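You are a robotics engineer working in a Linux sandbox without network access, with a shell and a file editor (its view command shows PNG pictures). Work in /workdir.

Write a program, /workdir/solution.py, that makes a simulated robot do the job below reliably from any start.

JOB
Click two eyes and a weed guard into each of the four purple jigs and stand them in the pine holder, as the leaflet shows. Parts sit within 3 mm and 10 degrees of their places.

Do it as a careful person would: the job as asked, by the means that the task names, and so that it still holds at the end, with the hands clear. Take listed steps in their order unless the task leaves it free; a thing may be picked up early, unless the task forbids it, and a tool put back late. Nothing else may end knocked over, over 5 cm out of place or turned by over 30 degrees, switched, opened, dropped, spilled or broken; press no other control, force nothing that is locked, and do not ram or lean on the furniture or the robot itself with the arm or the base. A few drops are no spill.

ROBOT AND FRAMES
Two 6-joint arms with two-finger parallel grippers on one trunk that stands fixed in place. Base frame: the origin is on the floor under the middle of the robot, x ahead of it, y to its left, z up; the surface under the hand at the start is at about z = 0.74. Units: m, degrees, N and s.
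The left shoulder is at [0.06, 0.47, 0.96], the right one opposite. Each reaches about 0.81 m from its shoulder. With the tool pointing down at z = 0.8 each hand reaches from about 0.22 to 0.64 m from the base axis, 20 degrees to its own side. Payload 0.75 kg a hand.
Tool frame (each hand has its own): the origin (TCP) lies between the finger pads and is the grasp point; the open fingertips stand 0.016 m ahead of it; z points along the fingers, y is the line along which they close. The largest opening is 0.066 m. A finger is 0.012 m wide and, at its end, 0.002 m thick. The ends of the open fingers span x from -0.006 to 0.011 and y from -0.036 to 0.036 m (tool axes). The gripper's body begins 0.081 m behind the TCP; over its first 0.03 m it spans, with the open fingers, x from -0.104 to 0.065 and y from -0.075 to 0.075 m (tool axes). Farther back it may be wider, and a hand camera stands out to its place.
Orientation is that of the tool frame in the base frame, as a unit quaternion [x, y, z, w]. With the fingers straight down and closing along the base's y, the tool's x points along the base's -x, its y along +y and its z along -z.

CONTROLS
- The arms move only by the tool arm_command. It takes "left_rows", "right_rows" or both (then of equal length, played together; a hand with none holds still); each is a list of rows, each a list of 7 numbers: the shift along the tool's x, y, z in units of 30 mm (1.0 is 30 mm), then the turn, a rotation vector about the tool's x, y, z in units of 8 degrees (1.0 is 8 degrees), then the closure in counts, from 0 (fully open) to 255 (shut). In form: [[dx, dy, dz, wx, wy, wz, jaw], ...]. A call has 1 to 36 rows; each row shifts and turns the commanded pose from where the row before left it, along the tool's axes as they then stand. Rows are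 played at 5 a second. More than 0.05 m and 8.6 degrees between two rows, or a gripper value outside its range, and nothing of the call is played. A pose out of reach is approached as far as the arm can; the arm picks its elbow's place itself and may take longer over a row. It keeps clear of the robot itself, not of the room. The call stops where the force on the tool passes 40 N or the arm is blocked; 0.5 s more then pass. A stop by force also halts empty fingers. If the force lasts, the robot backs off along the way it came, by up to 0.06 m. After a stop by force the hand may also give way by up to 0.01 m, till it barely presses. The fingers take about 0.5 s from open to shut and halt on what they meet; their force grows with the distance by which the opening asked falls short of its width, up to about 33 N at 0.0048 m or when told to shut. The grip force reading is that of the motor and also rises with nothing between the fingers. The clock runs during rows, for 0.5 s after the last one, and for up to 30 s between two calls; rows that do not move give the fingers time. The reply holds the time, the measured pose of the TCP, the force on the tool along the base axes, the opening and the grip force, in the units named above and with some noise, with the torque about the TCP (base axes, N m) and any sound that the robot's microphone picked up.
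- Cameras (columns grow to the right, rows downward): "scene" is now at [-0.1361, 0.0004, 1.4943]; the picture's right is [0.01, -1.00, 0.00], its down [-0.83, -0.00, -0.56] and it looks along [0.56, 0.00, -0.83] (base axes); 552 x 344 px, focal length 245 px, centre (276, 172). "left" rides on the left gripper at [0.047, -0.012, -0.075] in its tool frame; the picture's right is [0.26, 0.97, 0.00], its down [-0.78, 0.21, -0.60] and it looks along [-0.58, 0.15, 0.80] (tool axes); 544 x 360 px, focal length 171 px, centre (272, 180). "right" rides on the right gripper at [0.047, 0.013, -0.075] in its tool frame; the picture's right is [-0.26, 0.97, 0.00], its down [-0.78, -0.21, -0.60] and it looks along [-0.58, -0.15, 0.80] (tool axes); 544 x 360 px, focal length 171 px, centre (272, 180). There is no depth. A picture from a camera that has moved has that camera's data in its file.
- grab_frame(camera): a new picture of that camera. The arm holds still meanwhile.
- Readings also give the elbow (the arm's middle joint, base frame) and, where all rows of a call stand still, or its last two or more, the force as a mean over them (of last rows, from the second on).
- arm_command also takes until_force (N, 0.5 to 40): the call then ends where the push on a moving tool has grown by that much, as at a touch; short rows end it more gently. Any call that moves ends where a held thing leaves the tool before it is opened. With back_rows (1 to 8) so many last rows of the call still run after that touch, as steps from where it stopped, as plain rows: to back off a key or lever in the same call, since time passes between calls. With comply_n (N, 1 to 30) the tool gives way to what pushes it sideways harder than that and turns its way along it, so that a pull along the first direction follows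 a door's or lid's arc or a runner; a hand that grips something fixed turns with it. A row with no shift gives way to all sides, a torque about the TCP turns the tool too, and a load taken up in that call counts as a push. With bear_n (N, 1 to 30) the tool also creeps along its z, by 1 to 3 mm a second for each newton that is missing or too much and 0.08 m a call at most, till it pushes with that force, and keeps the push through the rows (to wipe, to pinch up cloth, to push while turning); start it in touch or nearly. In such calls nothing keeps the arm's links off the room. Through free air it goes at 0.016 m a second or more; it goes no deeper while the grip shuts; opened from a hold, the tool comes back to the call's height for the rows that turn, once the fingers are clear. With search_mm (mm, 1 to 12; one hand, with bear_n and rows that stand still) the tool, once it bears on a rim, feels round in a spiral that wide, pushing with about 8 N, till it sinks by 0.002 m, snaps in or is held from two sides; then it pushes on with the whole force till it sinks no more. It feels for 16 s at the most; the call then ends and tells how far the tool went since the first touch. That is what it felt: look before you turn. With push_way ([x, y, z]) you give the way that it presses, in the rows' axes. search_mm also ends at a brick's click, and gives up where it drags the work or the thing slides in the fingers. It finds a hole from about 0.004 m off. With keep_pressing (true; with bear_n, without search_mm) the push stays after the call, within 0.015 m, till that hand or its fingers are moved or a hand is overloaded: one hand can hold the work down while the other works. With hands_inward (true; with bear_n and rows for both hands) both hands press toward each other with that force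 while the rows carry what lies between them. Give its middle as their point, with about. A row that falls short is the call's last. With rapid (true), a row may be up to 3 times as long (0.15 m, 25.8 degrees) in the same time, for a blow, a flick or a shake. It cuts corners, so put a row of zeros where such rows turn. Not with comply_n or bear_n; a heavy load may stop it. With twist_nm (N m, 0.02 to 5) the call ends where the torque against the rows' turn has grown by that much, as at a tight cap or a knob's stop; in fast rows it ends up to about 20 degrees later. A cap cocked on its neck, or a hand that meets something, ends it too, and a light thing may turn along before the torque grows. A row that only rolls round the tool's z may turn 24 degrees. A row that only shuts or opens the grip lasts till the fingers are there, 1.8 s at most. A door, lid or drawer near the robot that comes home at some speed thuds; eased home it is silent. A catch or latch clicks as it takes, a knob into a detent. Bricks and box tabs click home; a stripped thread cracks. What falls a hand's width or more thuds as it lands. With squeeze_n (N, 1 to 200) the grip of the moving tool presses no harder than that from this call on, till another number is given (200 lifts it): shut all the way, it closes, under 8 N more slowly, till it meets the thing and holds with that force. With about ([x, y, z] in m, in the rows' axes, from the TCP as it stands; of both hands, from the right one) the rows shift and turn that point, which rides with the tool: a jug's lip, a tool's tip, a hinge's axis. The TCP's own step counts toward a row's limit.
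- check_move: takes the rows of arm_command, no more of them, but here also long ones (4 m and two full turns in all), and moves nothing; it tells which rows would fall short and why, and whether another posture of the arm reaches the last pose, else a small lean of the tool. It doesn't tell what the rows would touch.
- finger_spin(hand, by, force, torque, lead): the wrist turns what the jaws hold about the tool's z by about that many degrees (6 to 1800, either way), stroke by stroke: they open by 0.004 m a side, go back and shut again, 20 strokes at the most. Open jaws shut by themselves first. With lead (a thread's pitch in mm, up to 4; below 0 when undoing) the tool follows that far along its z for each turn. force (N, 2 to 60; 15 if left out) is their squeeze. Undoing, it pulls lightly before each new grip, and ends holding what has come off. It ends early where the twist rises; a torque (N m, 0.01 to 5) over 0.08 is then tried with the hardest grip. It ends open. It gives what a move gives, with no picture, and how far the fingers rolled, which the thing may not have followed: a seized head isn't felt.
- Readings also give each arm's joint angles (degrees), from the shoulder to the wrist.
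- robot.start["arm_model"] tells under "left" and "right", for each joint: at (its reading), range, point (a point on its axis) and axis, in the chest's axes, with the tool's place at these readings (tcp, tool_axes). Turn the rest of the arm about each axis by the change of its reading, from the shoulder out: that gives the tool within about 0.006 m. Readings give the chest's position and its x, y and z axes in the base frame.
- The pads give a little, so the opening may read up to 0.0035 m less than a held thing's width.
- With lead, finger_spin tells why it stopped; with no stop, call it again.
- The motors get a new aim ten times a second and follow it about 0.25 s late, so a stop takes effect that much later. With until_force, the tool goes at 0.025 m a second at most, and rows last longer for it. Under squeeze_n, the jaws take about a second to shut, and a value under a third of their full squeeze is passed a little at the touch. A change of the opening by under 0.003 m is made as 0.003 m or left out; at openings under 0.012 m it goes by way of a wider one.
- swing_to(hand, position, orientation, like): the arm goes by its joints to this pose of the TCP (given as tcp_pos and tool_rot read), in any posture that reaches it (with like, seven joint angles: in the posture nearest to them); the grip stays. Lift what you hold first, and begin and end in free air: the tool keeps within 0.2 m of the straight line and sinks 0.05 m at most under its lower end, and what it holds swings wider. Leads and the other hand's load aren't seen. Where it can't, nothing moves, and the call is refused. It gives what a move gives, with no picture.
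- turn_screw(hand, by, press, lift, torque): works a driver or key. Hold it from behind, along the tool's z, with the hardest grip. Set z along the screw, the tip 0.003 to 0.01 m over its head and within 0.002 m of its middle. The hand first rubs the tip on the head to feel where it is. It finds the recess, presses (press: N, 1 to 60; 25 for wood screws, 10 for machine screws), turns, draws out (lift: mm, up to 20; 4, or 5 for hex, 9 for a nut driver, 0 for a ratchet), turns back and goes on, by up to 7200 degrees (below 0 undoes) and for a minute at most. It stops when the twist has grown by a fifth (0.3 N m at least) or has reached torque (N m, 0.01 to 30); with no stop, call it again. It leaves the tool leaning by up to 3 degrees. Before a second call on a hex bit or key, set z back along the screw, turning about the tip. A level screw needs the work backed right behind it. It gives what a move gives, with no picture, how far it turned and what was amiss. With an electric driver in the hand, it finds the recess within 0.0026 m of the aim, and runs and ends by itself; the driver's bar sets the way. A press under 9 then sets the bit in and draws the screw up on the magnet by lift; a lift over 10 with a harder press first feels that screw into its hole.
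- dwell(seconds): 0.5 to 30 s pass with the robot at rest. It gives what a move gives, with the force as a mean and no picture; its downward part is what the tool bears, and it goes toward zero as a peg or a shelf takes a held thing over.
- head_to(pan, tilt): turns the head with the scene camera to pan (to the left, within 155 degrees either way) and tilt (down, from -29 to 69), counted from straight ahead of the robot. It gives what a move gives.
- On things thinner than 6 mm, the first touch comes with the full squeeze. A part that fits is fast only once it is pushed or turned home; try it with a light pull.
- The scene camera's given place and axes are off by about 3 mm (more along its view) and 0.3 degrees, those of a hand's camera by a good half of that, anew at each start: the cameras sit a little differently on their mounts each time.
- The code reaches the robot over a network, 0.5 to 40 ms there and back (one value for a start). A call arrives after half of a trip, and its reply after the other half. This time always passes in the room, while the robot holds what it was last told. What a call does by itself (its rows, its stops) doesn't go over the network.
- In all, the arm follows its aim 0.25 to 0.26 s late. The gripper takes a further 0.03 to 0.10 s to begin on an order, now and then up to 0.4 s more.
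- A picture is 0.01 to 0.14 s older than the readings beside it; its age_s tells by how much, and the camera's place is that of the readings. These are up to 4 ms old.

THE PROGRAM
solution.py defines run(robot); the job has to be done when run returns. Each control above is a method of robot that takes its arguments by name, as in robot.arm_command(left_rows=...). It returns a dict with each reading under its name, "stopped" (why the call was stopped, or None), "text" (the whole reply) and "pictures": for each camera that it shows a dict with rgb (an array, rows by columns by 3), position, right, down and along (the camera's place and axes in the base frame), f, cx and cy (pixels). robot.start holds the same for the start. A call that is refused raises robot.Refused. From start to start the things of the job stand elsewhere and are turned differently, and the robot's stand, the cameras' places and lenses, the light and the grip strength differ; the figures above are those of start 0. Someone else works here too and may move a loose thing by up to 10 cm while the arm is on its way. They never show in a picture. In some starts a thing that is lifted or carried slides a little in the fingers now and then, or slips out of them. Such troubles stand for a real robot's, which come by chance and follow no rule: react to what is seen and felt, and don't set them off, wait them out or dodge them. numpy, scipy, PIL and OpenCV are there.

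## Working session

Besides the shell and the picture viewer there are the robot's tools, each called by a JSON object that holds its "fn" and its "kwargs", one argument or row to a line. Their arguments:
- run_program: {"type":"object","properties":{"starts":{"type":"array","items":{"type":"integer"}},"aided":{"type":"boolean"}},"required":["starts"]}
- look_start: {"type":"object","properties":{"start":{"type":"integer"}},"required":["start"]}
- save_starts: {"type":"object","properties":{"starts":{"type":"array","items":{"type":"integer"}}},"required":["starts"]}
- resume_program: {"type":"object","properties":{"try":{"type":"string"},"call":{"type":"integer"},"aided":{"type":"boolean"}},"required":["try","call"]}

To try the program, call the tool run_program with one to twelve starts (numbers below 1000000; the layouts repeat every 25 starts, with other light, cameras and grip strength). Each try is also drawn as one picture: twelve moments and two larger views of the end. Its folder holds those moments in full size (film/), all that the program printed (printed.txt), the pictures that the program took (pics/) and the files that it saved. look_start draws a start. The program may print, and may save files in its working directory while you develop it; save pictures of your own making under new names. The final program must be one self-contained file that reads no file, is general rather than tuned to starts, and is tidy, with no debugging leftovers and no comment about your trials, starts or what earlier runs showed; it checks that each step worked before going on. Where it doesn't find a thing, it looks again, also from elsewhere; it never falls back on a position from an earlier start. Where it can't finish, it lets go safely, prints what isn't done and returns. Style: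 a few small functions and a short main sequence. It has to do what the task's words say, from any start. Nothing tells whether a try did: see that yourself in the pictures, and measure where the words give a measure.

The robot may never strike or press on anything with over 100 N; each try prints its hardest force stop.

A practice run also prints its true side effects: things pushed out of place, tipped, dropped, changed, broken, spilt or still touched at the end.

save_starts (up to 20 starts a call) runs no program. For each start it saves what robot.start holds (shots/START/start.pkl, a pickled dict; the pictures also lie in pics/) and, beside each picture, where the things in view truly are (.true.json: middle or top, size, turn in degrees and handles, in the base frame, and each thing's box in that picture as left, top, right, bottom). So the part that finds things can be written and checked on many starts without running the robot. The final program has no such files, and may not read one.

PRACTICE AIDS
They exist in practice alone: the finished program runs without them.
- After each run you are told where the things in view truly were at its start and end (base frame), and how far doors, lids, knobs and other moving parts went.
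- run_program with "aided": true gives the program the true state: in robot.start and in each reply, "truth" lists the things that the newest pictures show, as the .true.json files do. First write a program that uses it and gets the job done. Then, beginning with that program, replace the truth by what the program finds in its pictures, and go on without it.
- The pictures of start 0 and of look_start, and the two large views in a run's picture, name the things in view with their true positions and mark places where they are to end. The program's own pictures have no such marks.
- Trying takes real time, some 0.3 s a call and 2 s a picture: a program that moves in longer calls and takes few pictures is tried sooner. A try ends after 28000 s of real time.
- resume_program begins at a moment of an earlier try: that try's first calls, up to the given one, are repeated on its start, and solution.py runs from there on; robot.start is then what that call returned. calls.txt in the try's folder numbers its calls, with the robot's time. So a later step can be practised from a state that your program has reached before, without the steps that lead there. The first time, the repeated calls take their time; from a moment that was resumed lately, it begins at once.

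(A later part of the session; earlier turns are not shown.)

View /workdir/pics/a.png

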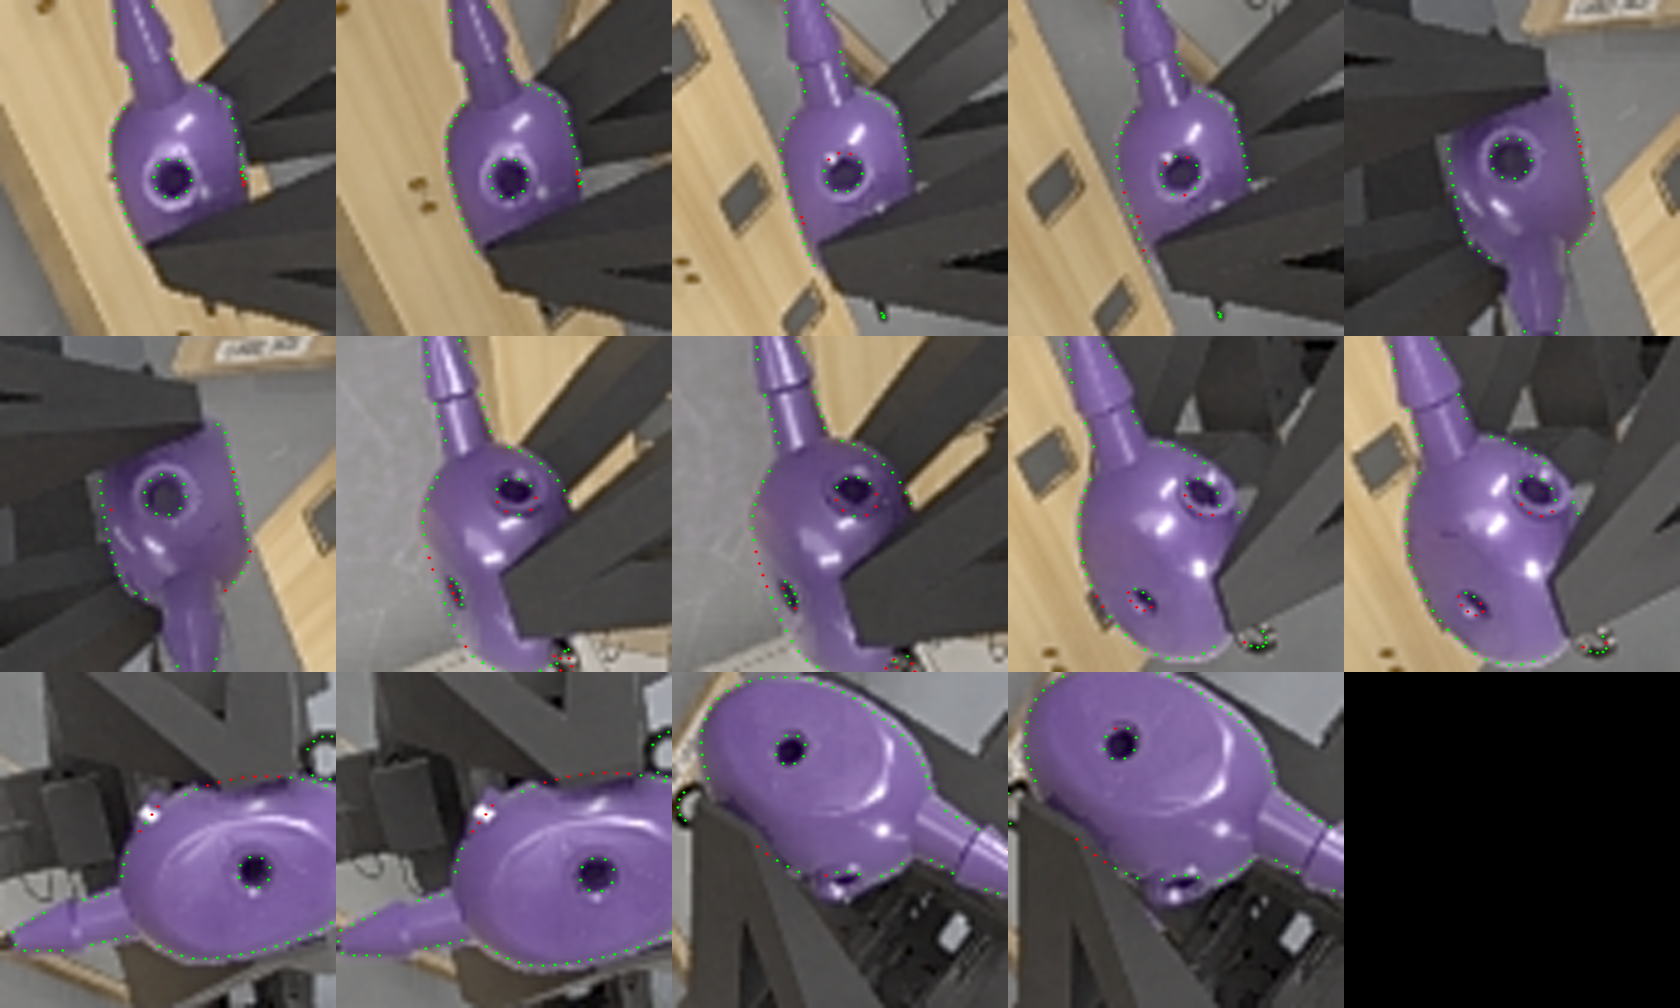

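```bash
cd /workdir; ls; wc -l src/*.py; cat src/a_geo.py src/b_arm.py
```

```text
arm.py
build.py
bun.py
dev.py
e1.py
ex.py
fake.py
jm.py
lay2.py
lg.py
mk.py
mont.py
old
pics
plt.py
runs
sh.py
shots
solution.py
src
start0
t1.py
t2.py
t3.py
tail.py
trk.py
vis.py
   96 src/a_geo.py
  174 src/b_arm.py
  113 src/c_shapes.py
  177 src/d_vis.py
   44 src/e_survey.py
   87 src/f_rig.py
  268 src/g_skills.py
  959 total
"""Clicks two eyes and a weed guard into each of four jigs and stands them in the holder.

The left hand holds a jig in the air while the right hand presses the parts in. The arms are
soft and read their pose only roughly, so every approach is steered by the hand's own camera.
Poses are 4x4 matrices in metres; shapes and grips are written in millimetres.
"""
from collections import namedtuple

import cv2
import numpy as np
from numpy.linalg import inv, norm, solve
from scipy.spatial.distance import cdist
from scipy.spatial.transform import Rotation

MM = 1e-3
X, Y, Z = np.eye(3)
rad = np.radians


class Trouble(Exception):
    """A step did not work."""


# ---------------------------------------------------------------- geometry

def unit(v):
    return v / (norm(v, axis=-1, keepdims=True) + 1e-12)


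def turn(axis, angle):
    """Rotation matrices about an axis, for one angle or an array of them."""
    return Rotation.from_rotvec(np.multiply.outer(angle, axis)).as_matrix()


def pose(place=(0, 0, 0), axes=np.eye(3)):
    place = np.asarray(place, float)
    T = np.zeros(np.broadcast_shapes(place.shape[:-1], axes.shape[:-2]) + (4, 4))
    T[..., :3, :3], T[..., :3, 3], T[..., 3, 3] = axes, place, 1
    return T


def shift(x=0, y=0, z=0):
    return pose(np.array([x, y, z]) * MM)


def spin(axis, degrees):
    return pose(axes=turn(axis, rad(degrees)))


def facing(z, x):
    """The orientation with this z axis whose x axis is as near as possible to x."""
    z = unit(z)
    y = unit(np.cross(z, x))
    return pose(axes=np.stack([np.cross(y, z), y, z], -1))


def apply(T, points):
    return points @ np.swapaxes(T[..., :3, :3], -1, -2) + T[..., None, :3, 3]


def gap(A, B):
    """Shift and rotation vector that lead from pose A to pose B."""
    twist = Rotation.from_matrix(B[..., :3, :3] @ A[:3, :3].T).as_rotvec()
    return np.concatenate([B[..., :3, 3] - A[:3, 3], twist], -1)


def step(A, d):
    return pose(A[:3, 3] + d[..., :3], Rotation.from_rotvec(d[..., 3:]).as_matrix() @ A[:3, :3])


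def line(A, B, metres, degrees):
    """Evenly spaced poses from A (left out) to B, no farther apart than given."""
    d = gap(A, B)
    count = int(max(norm(d[:3]) / metres, norm(d[3:]) / rad(degrees))) + 1
    return step(A, np.outer(np.arange(1, count + 1) / count, d))


def off(A, B):
    """How far two poses are apart, in millimetres and degrees."""
    d = gap(A, B)
    return norm(d[:3]) / MM, np.degrees(norm(d[3:]))


def balls(T, table):
    """Rows of x, y, z and radius in millimetres, placed at T, in metres."""
    centres = apply(T, table[:, :3] * MM)
    radii = np.broadcast_to(table[:, 3:] * MM, centres.shape[:-1] + (1,))
    return np.concatenate([centres, radii], -1)


def distance(a, b):
    """The least gap between two sets of balls."""
    a, b = a.reshape(-1, 4), b.reshape(-1, 4)
    return (cdist(a[:, :3], b[:, :3]) - a[:, 3:] - b[:, 3]).min(initial=1.0)


# ---------------------------------------------------------------- arms

UPPER_ARM, FOREARM, HAND = np.array([0.05955, 0, 0.3]), 0.3, 0.1997
FLANGE = np.array([[0, 0, 1], [0, 1, 0], [-1, 0, 0]])
HARD_LIMITS = rad([[-120, -100, 12, -174, 5, -174], [120, 69, 175, 174, 120, 174]])
EASY_LIMITS = rad([[-100, -60, 28, -160, 18, -160], [100, 66, 145, 160, 104, 160]])
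REST = rad([0, -5, 100, 0, 75, 0])
GRIPPER = np.array([[x, y, -99, 19] for x in (-12, 10) for y in (-60, -30, 0, 30, 60)]
                   + [[-82, 0, -105, 31], [-48, 0, -115, 25], [50, 0, -90, 21],
                      [0, 0, -135, 38], [0, 0, -170, 33], [0, 0, -205, 40]])
FINGER_BALLS = np.array([[3, 2, 9, 6], [2, 6, -8, 12], [0, 14, -30, 19], [0, 18, -60, 24]])
READING_NOISE = np.diag(np.repeat([2e-4, rad(0.2)], 3) ** 2)
FRICTION_NOISE = np.diag(np.tile(rad([0.03, 0.2, 0.1, 0.05, 0.05, 0.05]), 2) ** 2)
STOP_NOISE = np.diag(rad([0.08, 0.1, 0.1, 0.15, 0.15, 0.15]) ** 2)


def hand_balls(opening):
    finger = FINGER_BALLS + [0, opening / 2, 0, 0]
    return np.vstack([GRIPPER, finger, finger * [1, -1, 1, 1]])


def strain(q):
    """A cost that grows toward the joints' limits and is infinite beyond them."""
    room = np.minimum(q - EASY_LIMITS[0], EASY_LIMITS[1] - q)
    return np.where((room > 0).all(-1), np.exp(-np.abs(room) / rad(18)).sum(-1), np.inf)


class Arm:
    """One arm: its kinematics, and moves that make up for sag and joint friction.

    A Kalman filter follows the joints and, for each joint and direction, the further lead
    that the command needs over them.
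    """

    def __init__(self, rig, name):
        self.rig, self.name = rig, name
        self.shoulder = np.array([0.06, 0.47 if name == "left" else -0.47, 0.96])
        self.jaw = 255.0 if rig.readings[name + "_grip_force"] > 5 else 0.0
        self.load = None
        self.mount = calibrate(rig.robot.start["pictures"][name], self.measured, self.opening)
        self.reset()
        start = self.links(self.q + self.sag(self.q)[0])[2]
        rig.call("swing_to", hand=name, position=start[:3, 3].tolist(),
                 orientation=Rotation.from_matrix(start[:3, :3]).as_quat().tolist(),
                 like=rig.readings[name + "_joint angles"])
        self.reset()
        self.aim = self.joints(start)

    def reset(self):
        self.q = self.joints(self.measured)
        self.aim, self.lead = self.q, np.zeros((2, 6))
        self.spread = np.eye(18) * 1e-3 ** 2
        self.spread[6:, 6:] = FRICTION_NOISE

    @property
    def measured(self):
        read = self.rig.readings
        return pose(read[self.name + "_tcp_pos"],
                    Rotation.from_quat(read[self.name + "_tool_rot"]).as_matrix())

    @property
    def opening(self):
        return self.rig.readings[self.name + "_width"] / MM

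    @property
    def tool(self):
        return self.links(self.q)[2]

    def links(self, q):
        """Elbow, wrist and tool pose at joint angles q."""
        q = np.moveaxis(q, -1, 0)
        elbow = self.shoulder + turn(Z, q[0]) @ turn(Y, q[1]) @ UPPER_ARM
        forearm = turn(Z, q[0]) @ turn(Y, q[1] + q[2] - np.pi / 2)
        wrist = elbow + FOREARM * forearm[..., 0]
        axes = forearm @ turn(X, q[3]) @ turn(Y, q[4]) @ turn(X, q[5]) @ FLANGE
        return elbow, wrist, pose(wrist + HAND * axes[..., 2], axes)

    def joints(self, T):
        """Joint angles for tool poses; the elbow comes out straight where they are too far."""
        w = T[..., :3, 3] - HAND * T[..., :3, 2] - self.shoulder
        upper, bend = norm(UPPER_ARM), np.arctan2(UPPER_ARM[0], UPPER_ARM[2])
        span = np.clip(norm(w, axis=-1), 0.05, upper + FOREARM - 1e-9)
        rise = np.arccos((upper ** 2 + span ** 2 - FOREARM ** 2) / (2 * upper * span))
        fold = np.arccos((span ** 2 - upper ** 2 - FOREARM ** 2) / (2 * upper * FOREARM))
        yaw = np.arctan2(w[..., 1], w[..., 0])
        lean = np.arctan2(norm(w[..., :2], axis=-1), w[..., 2]) - rise
        M = turn(Y, np.pi / 2 - lean - fold) @ turn(Z, -yaw) @ T[..., :3, :3] @ FLANGE.T
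        return np.stack([yaw, lean - bend, fold + bend, np.arctan2(M[..., 1, 0], -M[..., 2, 0]),
                         np.arccos(np.clip(M[..., 0, 0], -1, 1)),
                         np.arctan2(M[..., 0, 1], M[..., 0, 2])], -1)

    def jacobian(self, q):
        return gap(self.links(q)[2], self.links(q + 1e-6 * np.eye(6))[2]).T / 1e-6

    def body(self, q, load):
        """Balls that enclose the arm, and what it carries, at joint angles q."""
        elbow, wrist, tool = self.links(q)
        forearm = np.linspace(elbow, wrist, 7, axis=-2)
        pieces = [np.insert(forearm, 3, 0.035, -1), balls(tool, hand_balls(self.opening))]
        return np.concatenate(pieces + ([balls(tool @ load.pose, load.balls)] if load else []), -2)

    def sag(self, q):
        """How far the command must lie above the joints, and how far ahead to move them."""
        axes, J = self.links(q)[2][:3, :3], self.jacobian(q)
        at_wrist = J[2] - HAND * np.cross(J[3:].T, axes[:, 2])[:, 2]
        sag = (J[2] * [0, 0.65, 0.75, 2.14, 1, 0] + at_wrist * [0, 2, 0.31, 0, 0, 0]
               - np.cross(J[3:].T, axes[:, 0])[:, 2] * [0, 0, 0, 0.06, 0.16, 0.09])
        sag[1] -= 0.27 * np.sin(q[1] + 0.19)
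        return rad(sag), rad([0.16, 0.45 + 1.5 * abs(at_wrist[1]), 0.39, 0.13, 0.23, 0.14])

    def observe(self, looseness=0.0):
        self.spread[:6, :6] += looseness ** 2 * np.eye(6)
        H = np.hstack([self.jacobian(self.q), np.zeros((6, 12))])
        gain = self.spread @ H.T @ inv(H @ self.spread @ H.T + READING_NOISE)
        change = gain @ gap(self.tool, self.measured)
        self.q, self.lead = self.q + change[:6], self.lead + change[6:].reshape(2, 6)
        self.spread -= gain @ H @ self.spread

    def play(self, aims):
        rows, last = [], self.links(self.aim)[2]
        for aim in self.links(np.array(aims))[2]:
            for T in line(last, aim, 0.045, 8):
                d = gap(pose(), inv(last) @ T)
                rows.append([*(d[:3] / 0.03).tolist(), *(d[3:] / rad(8)).tolist(), self.jaw])
                last = T
        for first in range(0, len(rows), 36):
            reply = self.rig.call("arm_command", **{self.name + "_rows": rows[first:first + 36]})
            if reply["stopped"]:
                for arm in self.rig.arms:
                    arm.reset()
                raise Trouble(f"the {self.name} arm was stopped: {reply['stopped']}")
        self.aim = aims[-1]

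    def follow(self, path, pressing=False):
        """Go through joint angles. While pressing, q stays the intended posture."""
        aims, way = [], np.zeros(6)
        for before, q in zip([self.q, *path], path):
            way = np.where(np.abs(q - before) > rad(0.015), np.sign(q - before), way)
            sag, friction = self.sag(q)
            slack = q + sag + self.lead.mean(0)
            aims.append(slack + way * (friction + (self.lead[0] - self.lead[1]) / 2))
        self.play(aims + [aims[-1]] * 2 + ([] if pressing else [slack]))
        self.spread[6:, 6:] += FRICTION_NOISE * min(1, 0.02 + np.abs(q - self.q).max())
        self.q, F = q, np.eye(18)
        for j in np.flatnonzero(way):
            F[j, j], F[j, j + (6 if way[j] > 0 else 12)] = 0, -1
        self.spread = F @ self.spread @ F.T
        self.spread[:6, :6] += STOP_NOISE
        if not pressing:
            self.observe()

    def move(self, T, pace=20, pressing=False):
        """Go straight to a tool pose, at pace millimetres a row."""
        path = self.joints(line(self.tool, T, pace * MM, 6))
        jumps = np.abs(np.diff(np.vstack([self.q, path]), axis=0)).max() > 1
        if jumps or (path < HARD_LIMITS[0]).any() or (path > HARD_LIMITS[1]).any():
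            raise Trouble(f"the {self.name} arm cannot reach that far")
        self.follow(path, pressing)

    def settle(self, T, within, tries=3):
        for _ in range(tries):
            self.move(T)
            if off(self.tool, T)[0] < within:
                break

    def grip(self, opening):
        self.jaw = float(np.clip(255 * (1 - opening / 66), 0, 255))
        self.play([self.aim] * 4)

    def look(self):
        picture = self.rig.call("grab_frame", camera=self.name)["pictures"][self.name]
        return View(picture, self.mount, fingers(self.opening))
```

```bash
cd /workdir; cat src/c_shapes.py src/d_vis.py
```

```text
# ---------------------------------------------------------------- shapes

# A part is the convex hull of a cloud. Its role: a "solid" is followed by its outline and hides
# what lies behind it, a "mark" is only followed, a "screen" only hides, a "wire" is a thin line.
Part = namedtuple("Part", "cloud tint role")


def lathe(profile, count=28):
    a = np.linspace(0, 2 * np.pi, count, endpoint=False)
    return np.vstack([np.c_[r * np.cos(a), r * np.sin(a), np.full(count, z)]
                      for r, z in profile]) * MM


def slab(x0, x1, y0, y1, heights):
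    corners = np.array([[x0, y0], [x1, y0], [x1, y1], [x0, y1]])
    rim = np.linspace(corners, np.roll(corners, -1, 0), 24).reshape(-1, 2)
    return np.vstack([np.insert(rim, 2, z, 1) for z in heights]) * MM


def placed(T, parts, role=None):
    return [Part(apply(T, p.cloud), p.tint, role or p.role) for p in parts
            if role is None or p.role in ("solid", "screen")]


FINGER = np.array([[13.7, 12.8, -10], [8.7, 0.3, 16.2], [-1.3, -0.1, 15.3], [-10.3, 2.4, -10]])
PAD_X, FINGERTIP = 3.7, 15.8


def fingers(opening):
    near, tip_near, tip_far, far = FINGER
    heel = tip_far + 2.6 * (far - tip_far)
    blade = [tip_near, tip_far, tip_near + 2.6 * (near - tip_near), heel, heel + [0, 50, 0]]
    root = [[17, 6, -30], [17, 40, -30], [20, 40, -60], [-15, 40, -90], [-20, 4, -90], heel]
    return [Part((np.array(cloud) + [0, opening / 2, 0]) * [1, side, 1] * MM, "dark", "screen")
            for cloud in (blade, root) for side in (-1, 1)]


# Eyes and guards have their origin at the root of the stem, which points down their z axis.
STEM = 6
EYE = [Part(lathe([(6.25, 0), (6.4, 3.1), (3.03, 4.86)]), "gold", "solid"),
       Part(lathe([(3.03, 4.86), (1.8, 5.3)]), "hole", "mark")]
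GUARD = [Part(lathe([(2.23, 0), (3, 47.2)], 12), "dark", "solid")]

# A jig has its origin between the eyes, x toward the hook and z up when it stands.
SEATS = {"left eye": shift(y=9.4) @ facing(Y, -X),
         "right eye": shift(y=-9.4) @ facing(-Y, -X),
         "guard": shift(11.5, 0, 8.5) @ spin(Y, 45)}
JIG_BALLS = np.array([[-6, 0, 0, 15], [8, 0, 0, 15], [28, 0, -3, 6], [42, 0, -3, 4],
                      [56, 0, -3, 4], [70, 0, -3, 4], [81, 0, 2, 4], [86, 0, 11, 4],
                      [81, 0, 20, 4], [70, 0, 25, 4], [59, 0, 25, 4]])
GUARD_BALLS = np.array([[0, 0, z, 5] for z in (8, 20, 32, 44)])
DONE_BALLS = np.vstack([JIG_BALLS, balls(SEATS["guard"], GUARD_BALLS) / MM])


def bare_jig():
    t = np.linspace(0, 2 * np.pi, 48, endpoint=False)[:, None]
    y = np.linspace(-9.4, 9.4, 11) + 0 * t
    c, s = np.sqrt(1 - (y / 12.71) ** 2) * [np.cos(t), np.sin(t)]
    head = np.stack([0.69 + 18.07 * c, y, np.maximum(12.28 * s * (1 + 0.09 * c) - 0.84, -10.98)], -1)
    axis = shift(z=-2.91) @ spin(Y, 90)
    bend = np.linspace(0, np.pi, 20)
    hook = np.c_[np.r_[np.linspace(38, 69, 13), 71.9 + 13.95 * np.sin(bend), 69, 66.5, 64],
                 np.zeros(36),
                 np.r_[np.full(13, -2.91), 11.04 - 13.95 * np.cos(bend), 25, 25, 25]]
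    return [Part(head.reshape(-1, 3) * MM, "purple", "solid"),
            Part(apply(axis, lathe([(3.32, 14), (3.32, 27.45)], 16)), "purple", "solid"),
            Part(apply(axis, lathe([(3.59, 27.45), (1.73, 35.71)], 16)), "purple", "solid"),
            Part(hook * MM, "dark", "wire"),
            Part(apply(shift(-12.39, 0, 10.97) @ spin(X, 90), lathe([(2.82, 0)], 14)), "dark", "wire")]


def jig_shape(fitted):
    parts = bare_jig()
    for name, seat in SEATS.items():
        socket = [Part(lathe([(2.07, 0)], 20), "hole", "mark")]
        parts += placed(seat, socket if name not in fitted else GUARD if name == "guard" else EYE)
    return parts


# The parts board has its origin amid the eyes, at the height of the rails' tops.
BOARD_HEIGHT = 0.764
EYE_SPOTS = [shift(x, y) for y in (60, 20, -20, -60) for x in (-27.5, 27.5)]
GUARD_SPOTS = [shift(97.5, y) for y in (66, 22, -22, -66)]


def board_shape(eyes, guards):
    parts = [Part(slab(-72.5, 147.5, -99.7, 99.7, (-24, -12.4)), "wood", "mark")]
    for spots, shape in ((eyes, EYE), (guards, GUARD)):
        for spot in spots:
            parts += placed(spot, shape)
    return parts


# The holder has its origin in the middle of its top. BERTHS are the poses of jigs standing in it.
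HOLDER_HEIGHT = 0.764
POCKETS = (-105, -35, 35, 105)
BERTHS = [shift(x, -27.9, 7) @ spin(Z, 90) for x in POCKETS]


def holder_shape():
    parts = [Part(slab(-145, 145, -57.5, 57.5, (-24, 0)), "wood", "mark")]
    for x in POCKETS:
        rim = np.vstack([slab(x - 10.9, x + 10.9, -43, -11.4, [0]),
                         slab(x - 9.4, x + 9.4, -44.5, -9.9, [0])])
        parts.append(Part(rim, "hole", "mark"))
        pin = [Part(lathe([(1.93, 0), (1.93, 5.7), (1, 7.7)], 12), "hole", "solid")]
        parts += placed(shift(x - 4.6, 25.9), pin) + placed(shift(x + 4.6, 25.9), pin)
    return parts


HOLDER = holder_shape()


# ---------------------------------------------------------------- vision

Edges = namedtuple("Edges", "points pixels normals tints")
Sighting = namedtuple("Sighting", "pose score")


def sample(image, uv):
    uv = np.asarray(uv, np.float32)
    return cv2.remap(image, uv[..., 0], uv[..., 1], cv2.INTER_CUBIC, borderMode=cv2.BORDER_REPLICATE)


def camera_pose(picture):
    return pose(picture["position"]) @ facing(np.array(picture["along"]), np.array(picture["right"]))


def outward(sides):
    return unit(sides[:, ::-1] * [1, -1])


class View:
    """A picture, with the camera's pose in the frame in which things are to be found."""

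    def __init__(self, picture, mount, screens=()):
        self.mount, self.focal = mount, picture["f"]
        self.centre = np.array([picture["cx"], picture["cy"]]) - 0.5
        self.rgb = cv2.GaussianBlur(picture["rgb"].astype(np.float32), (0, 0), 0.6)
        self.size = np.array(self.rgb.shape[1::-1])
        r, g, b = np.moveaxis(self.rgb, 2, 0)
        self.tints = {"dark": -(r + g + b) / 3, "hole": -r, "gold": g - 1.5 * b,
                      "purple": b + 0.3 * r - 1.4 * g, "wood": r - 1.1 * b}
        self.screens = [self.silhouette(part) for part in screens]

    def rays(self, points):
        return (points - self.mount[:3, 3]) @ self.mount[:3, :3]

    def project(self, rays):
        return rays[..., :2] / np.maximum(rays[..., 2:], 0.004) * self.focal + self.centre

    def pixels(self, points):
        return self.project(self.rays(points))

    def inside(self, uv, margin=3):
        return ((uv > margin) & (uv < self.size - 1 - margin)).all(-1)

    def silhouette(self, part):
        """A part's outline as corners and their pixels, a plane through it, and its tint."""
        rays = self.rays(part.cloud)
        uv = self.project(rays)
        order = cv2.convexHull(uv.astype(np.float32), returnPoints=False)[:, 0]
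        nearness = 1 / np.maximum(rays[:, 2], 0.004)
        plane = np.linalg.lstsq(np.insert(uv, 2, 1, 1), nearness, rcond=None)[0]
        return part.cloud[order], uv[order], plane, part.tint

    def outline(self, part):
        """Points about 2.5 pixels apart along a part's outline, and the outward normals."""
        if part.role == "wire":
            ends = part.cloud
            return (ends[1:] + ends[:-1]) / 2, outward(np.diff(self.pixels(ends), axis=0))
        cloud = part.cloud[self.inside(self.pixels(part.cloud), -400) & (self.rays(part.cloud)[:, 2] > 0.01)]
        if len(cloud) < 3:
            return np.zeros((0, 3)), np.zeros((0, 2))
        corners, uv = self.silhouette(part._replace(cloud=cloud))[:2]
        sides = np.roll(uv, -1, 0) - uv
        ends = np.r_[0, np.cumsum(norm(sides, axis=1))]
        count = int(np.clip(ends[-1] / 2.5, 8, 140))
        index = np.interp((np.arange(count) + 0.5) / count * ends[-1], ends, np.arange(len(ends)))
        k = np.minimum(index.astype(int), len(uv) - 1)
        points = corners[k] + (index - k)[:, None] * (np.roll(corners, -1, 0) - corners)[k]
        return points, outward(sides[k])

    def edges(self, parts, T, hiding=True):
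        """The points of the parts' outlines that this view should show with the thing at T."""
        parts = placed(T, parts)
        found = [(k, *self.outline(part)) for k, part in enumerate(parts) if part.role != "screen"]
        owner = np.concatenate([np.full(len(points), k) for k, points, _ in found])
        points, normals = (np.vstack([f[i] for f in found]) for i in (1, 2))
        tints = np.array([part.tint for part in parts])[owner]
        uv, nearness = self.pixels(points), 1 / np.maximum(self.rays(points)[:, 2], 0.004)
        shown = self.inside(uv)
        screens = [(k, self.silhouette(part)) for k, part in enumerate(parts)
                   if part.role in ("solid", "screen")]
        for k, (_, polygon, plane, tint) in screens + [(-1, s) for s in self.screens if hiding]:
            out = outward(np.roll(polygon, -1, 0) - polygon)
            over = (uv @ out.T - (polygon * out).sum(1)).max(1) < 2.2
            behind = nearness < uv @ plane[:2] + plane[2]
            shown &= ~(over & (owner != k) & (behind | (tints == tint)))
        wires = np.array([part.role == "wire" for part in parts])[owner]
        return Edges(points[shown], uv[shown], normals[shown], np.where(wires, "wire", tints)[shown])

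    def measure(self, edges, reach):
        """How far along its normal each edge shows in the picture, and how strongly."""
        t = np.arange(-reach - 2, reach + 2.01, 0.25)
        response = np.zeros((len(edges.points), len(t) - 16))
        for tint in set(edges.tints):
            mine = edges.tints == tint
            across = edges.pixels[mine, None] + edges.normals[mine, None] * t[:, None]
            p = sample(self.tints["dark" if tint == "wire" else tint], across)
            response[mine] = (p[:, 8:-8] - np.maximum(p[:, :-16], p[:, 16:]) if tint == "wire"
                              else p[:, 4:-12] - p[:, 12:-4])
        peak = response.argmax(1)
        k = np.clip(peak, 1, response.shape[1] - 2)
        a, b, c = (response[np.arange(len(k)), k + i] for i in (-1, 0, 1))
        return t[k + 8] + 0.25 * np.clip((a - c) / (2 * (a - 2 * b + c) - 1e-9), -1, 1), b * (k == peak)

    def slopes(self, edges):
        """How far each edge moves along its normal when its point moves along x, y and z."""
        moved = self.pixels(edges.points + 1e-5 * np.eye(3)[:, None]) - edges.pixels
        return (moved * edges.normals).sum(-1).T / 1e-5

    def score(self, parts, T):
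        """The share of the outline that shows where it should."""
        edges = self.edges(parts, T)
        offset, strength = self.measure(edges, 2)
        return np.sum((np.abs(offset) < 0.9) & (strength > 8)) / (len(offset) + 5)

    def track(self, parts, T, mm, degrees, reaches=(5, 4, 3, 2, 2), prior=None):
        """Fit a pose to the edges near T; it is known beforehand to about mm and degrees."""
        prior = T if prior is None else prior
        trust = np.diag(np.r_[np.ones(3) * mm * MM, np.ones(3) * rad(degrees)] ** -2.0)
        for reach in reaches:
            edges = self.edges(parts, T)
            offset, strength = self.measure(edges, reach)
            G = self.slopes(edges)
            J, d = np.hstack([G, np.cross(edges.points - T[:3, 3], G)]), np.zeros(6)
            for width in np.array([0.75, 0.5, 0.25]) * reach:
                w = 6 * np.clip(strength / 6 - 1, 0, 1) / (1 + ((offset - J @ d) / width) ** 2) ** 2
                d = solve(J.T @ (J * w[:, None]) + trust, J.T @ (w * offset) + trust @ gap(T, prior))
            T = step(T, d)
        return Sighting(T, self.score(parts, T))

    def search(self, parts, guesses, degrees=14):
        """Find a thing from guesses that may be off by so many degrees as the camera sees it."""
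        grid = rad(np.arange(-degrees, degrees + 0.1, 0.7))
        tilts = Rotation.from_rotvec([[a, b, 0] for a in grid for b in grid]).as_matrix()
        free = np.ones(self.rgb.shape[:2], np.float32)
        for screen in self.screens:
            cv2.fillConvexPoly(free, screen[1].astype(np.int32), 0)
        free = cv2.erode(np.pad(free[1:-1, 1:-1], 1), np.ones((7, 7)))
        falls = {name: -np.stack(np.gradient(cv2.GaussianBlur(image, (0, 0), 1.6))[::-1], -1)
                 * free[..., None] for name, image in self.tints.items()}
        found = []
        for guess in guesses:
            edges, votes = self.edges(parts, guess, hiding=False), np.zeros(len(tilts))
            for tint in set(edges.tints) - {"wire"}:
                mine = edges.tints == tint
                uv = self.project(self.rays(edges.points[mine]) @ tilts.transpose(0, 2, 1))
                fall = (sample(falls[tint], uv) * edges.normals[mine]).sum(-1)
                votes += np.clip(fall / 12, 0, 1).sum(1)
            best = votes.argmax()
            T = self.mount @ pose(axes=tilts[best]) @ inv(self.mount) @ guess
            found.append((votes[best] / (len(edges.points) + 5), T, guess))
        found.sort(key=lambda f: -f[0])
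        return max((self.track(parts, T, 20, 6, (8, 6, 5, 4, 3, 2, 2), guess)
                    for _, T, guess in found[:6]), key=lambda seen: seen.score)


def calibrate(picture, tool, opening):
    """The hand camera's pose on the tool, refined by where it sees the fingers' edges."""
    view = View(picture, inv(tool) @ camera_pose(picture))
    stretches = np.linspace(-0.1, 0.92, 14), np.linspace(0.25, 0.75, 5), np.linspace(0.1, 1.6, 14)
    points, ways = [], []
    for side in (-1, 1):
        corners = (FINGER + [0, opening / 2, 0]) * [1, side, 1] * MM
        for a, b, t in zip(corners, corners[1:], stretches):
            points += list(a + t[:, None] * (b - a))
            ways += [side * 1e-4 * unit(a - b)] * len(t)
    points = np.array(points)
    for reach in (9, 7, 5, 3, 2, 2):
        uv = view.pixels(points)
        edges = Edges(points, uv, outward(view.pixels(points + ways) - uv), np.full(len(uv), "dark"))
        offset, strength = view.measure(edges, reach)
        offset, J = offset + 0.2, -view.slopes(edges)
        w = 16 * (strength > 10) / (1 + (5 * offset / reach) ** 2)
        view.mount[:3, 3] += solve(J.T @ (J * w[:, None]) + np.eye(3) / 0.002 ** 2, J.T @ (w * offset))
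    return view.mount
```

```bash
cd /workdir; cat src/e_survey.py src/f_rig.py
```

```text
# ---------------------------------------------------------------- the table from above

CELL = 4
GRID = np.stack(np.meshgrid(np.arange(200, 850, CELL), np.arange(-650, 700, CELL), indexing="ij"), -1) * MM
# Plans are boxes (x0, x1, y0, y1) with a weight for finding pine there; later ones cover earlier.
HOLDER_PLAN = ([(-162, 162, -74, 74, -1), (-145, 145, -57, 57, 1)]
               + [(x - 11, x + 11, -44, -10, -3) for x in POCKETS])
BOARD_PLAN = [(-88, 163, -116, 116, -1), (-72, 147, -100, 100, 1), (-68, -52, -55, 55, -3)]


def top_view(view, height):
    """The colours over GRID at this height, as multiples of the table's grey."""
    top = sample(view.rgb, view.pixels(np.insert(GRID, 2, height, -1))) + 1
    middle = top[(np.abs(GRID - [0.5, 0]) < [0.15, 0.45]).all(-1)]
    chroma = np.ptp(middle, axis=1) / middle.sum(1)
    return np.moveaxis(top / np.median(middle[chroma < np.percentile(chroma, 40)], 0), 2, 0)


def match_plan(view, plan, height):
    """Where on the table a pine thing with this plan lies."""
    r, g, b = top_view(view, height)
    pine = np.prod(np.clip([12 * (g - b) / (r + g + b), 10 * (g / r - 0.7), 4 * (r - 0.85)], 0, 1), 0)
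    cells = np.stack(np.mgrid[-52:53, -52:53], -1) * CELL
    best = Sighting(None, -np.inf)
    for yaw in range(0, 360, 2):
        x, y = np.moveaxis(cells @ turn(Z, rad(yaw))[:2, :2], 2, 0)
        weights = np.zeros(x.shape, np.float32)
        for x0, x1, y0, y1, weight in plan:
            weights[(x > x0) & (x < x1) & (y > y0) & (y < y1)] = weight
        fit = cv2.filter2D(pine, -1, weights, borderType=cv2.BORDER_CONSTANT) / (weights > 0).sum()
        if fit.max() > best.score:
            place = GRID.reshape(-1, 2)[fit.argmax()]
            best = Sighting(pose([*place, height]) @ spin(Z, yaw), fit.max())
    return best


def purple_spots(view, height):
    """The places of the jigs' heads."""
    r, g, b = top_view(view, height)
    purple = cv2.GaussianBlur(b + 0.3 * r - 1.3 * g, (0, 0), 1.5)
    peaks = (purple == cv2.dilate(purple, np.ones((9, 9)))) & (purple > max(0.15, 0.45 * purple.max()))
    return [np.r_[place, height] for place in GRID[peaks]]


# ---------------------------------------------------------------- the workplace

CLEARANCE = 0.025
BASES = np.array([[0.06, y, 0.9, 0.11] for y in (-0.47, 0.47)])


class Rig:
    """The robot, and what is known of the things on the table."""

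    def __init__(self, robot):
        self.robot, self.readings, self.heard = robot, dict(robot.start), ""
        self.holder = self.board = None
        self.eyes, self.guards = dict(enumerate(EYE_SPOTS)), dict(enumerate(GUARD_SPOTS))
        self.standing = []
        self.dice = np.random.default_rng(0)
        self.arms = self.left, self.right = Arm(self, "left"), Arm(self, "right")

    def call(self, control, **arguments):
        reply = getattr(self.robot, control)(**arguments)
        self.readings.update(reply)
        self.heard += "".join(row for row in reply["text"].splitlines() if row.startswith("heard"))
        return reply

    def other(self, arm):
        return self.right if arm is self.left else self.left

    def overview(self):
        for arm in self.arms:
            self.park(arm)
        picture = self.call("grab_frame", camera="scene")["pictures"]["scene"]
        return View(picture, camera_pose(picture))

    def survey(self):
        view = self.overview()
        holder, board = match_plan(view, HOLDER_PLAN, 0.758), match_plan(view, BOARD_PLAN, 0.75)
        if min(holder.score, board.score) < 0.45:
            raise Trouble("the holder or the parts board is not in sight")
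        self.holder, self.board = holder.pose, board.pose
        self.holder[2, 3], self.board[2, 3] = HOLDER_HEIGHT, BOARD_HEIGHT
        self.lying = purple_spots(view, 0.768)

    def room(self, body, *others):
        """How far balls stay from the table, the things on it, the leaflet behind and others."""
        x, _, z, r = body.reshape(-1, 4).T
        obstacles, back = [BASES, *others], 1.0
        if self.holder is not None:
            obstacles += [balls(self.board @ spot, GUARD_BALLS) for spot in self.guards.values()]
            obstacles += [balls(self.holder @ BERTHS[k], DONE_BALLS) for k in self.standing]
            back = max(apply(self.holder, HOLDER[0].cloud)[:, 0].max(), self.board[0, 3] + 0.13)
        heights = np.minimum(z - np.where(x - r < 0.2, 0.84, 0.765), 0.59 * (z - 0.74) + 0.81 * (back - x))
        return min((heights - r).min(), distance(body, np.vstack(obstacles)))

    def route(self, arm, goal):
        """A free path through joint space, or None."""
        other = self.other(arm)
        obstacle = other.body(other.q, other.load)
        ends = np.array([arm.q, goal])
        need = min(CLEARANCE, self.room(arm.body(ends, arm.load), obstacle) - 0.004)
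        if distance(arm.body(goal, arm.load), obstacle) < 0.015:
            return None
        drawn_in = [ends + share * (REST - ends) * [1, 1, 1, 0, 0, 0] for share in (0.2, 0.4, 0.7, 1)]
        random = [ends + self.dice.normal(size=(2, 6)) * rad(size) for size in range(8, 68) for _ in range(3)]
        for vias in [[]] + drawn_in + random:
            stops = [arm.q, *np.clip(np.reshape(vias, (-1, 6)), *EASY_LIMITS), goal]
            path = np.vstack([np.linspace(a, b, int(norm((b - a) * [2, 2, 2, 1, 1, 1]) / rad(7)) + 2)[1:]
                              for a, b in zip(stops, stops[1:])])
            if self.room(arm.body(path, arm.load), obstacle) > need:
                return path
        return None

    def travel(self, arm, goal):
        path = self.route(arm, goal)
        if path is None:
            self.park(self.other(arm))
            path = self.route(arm, goal)
        if path is None:
            raise Trouble(f"there is no free way for the {arm.name} arm")
        arm.follow(path)

    def park(self, arm):
        if np.abs(arm.q - REST).max() > rad(3):
            path = self.route(arm, REST)
            if path is None:
                raise Trouble(f"the {arm.name} arm cannot withdraw")
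            arm.follow(path)
```

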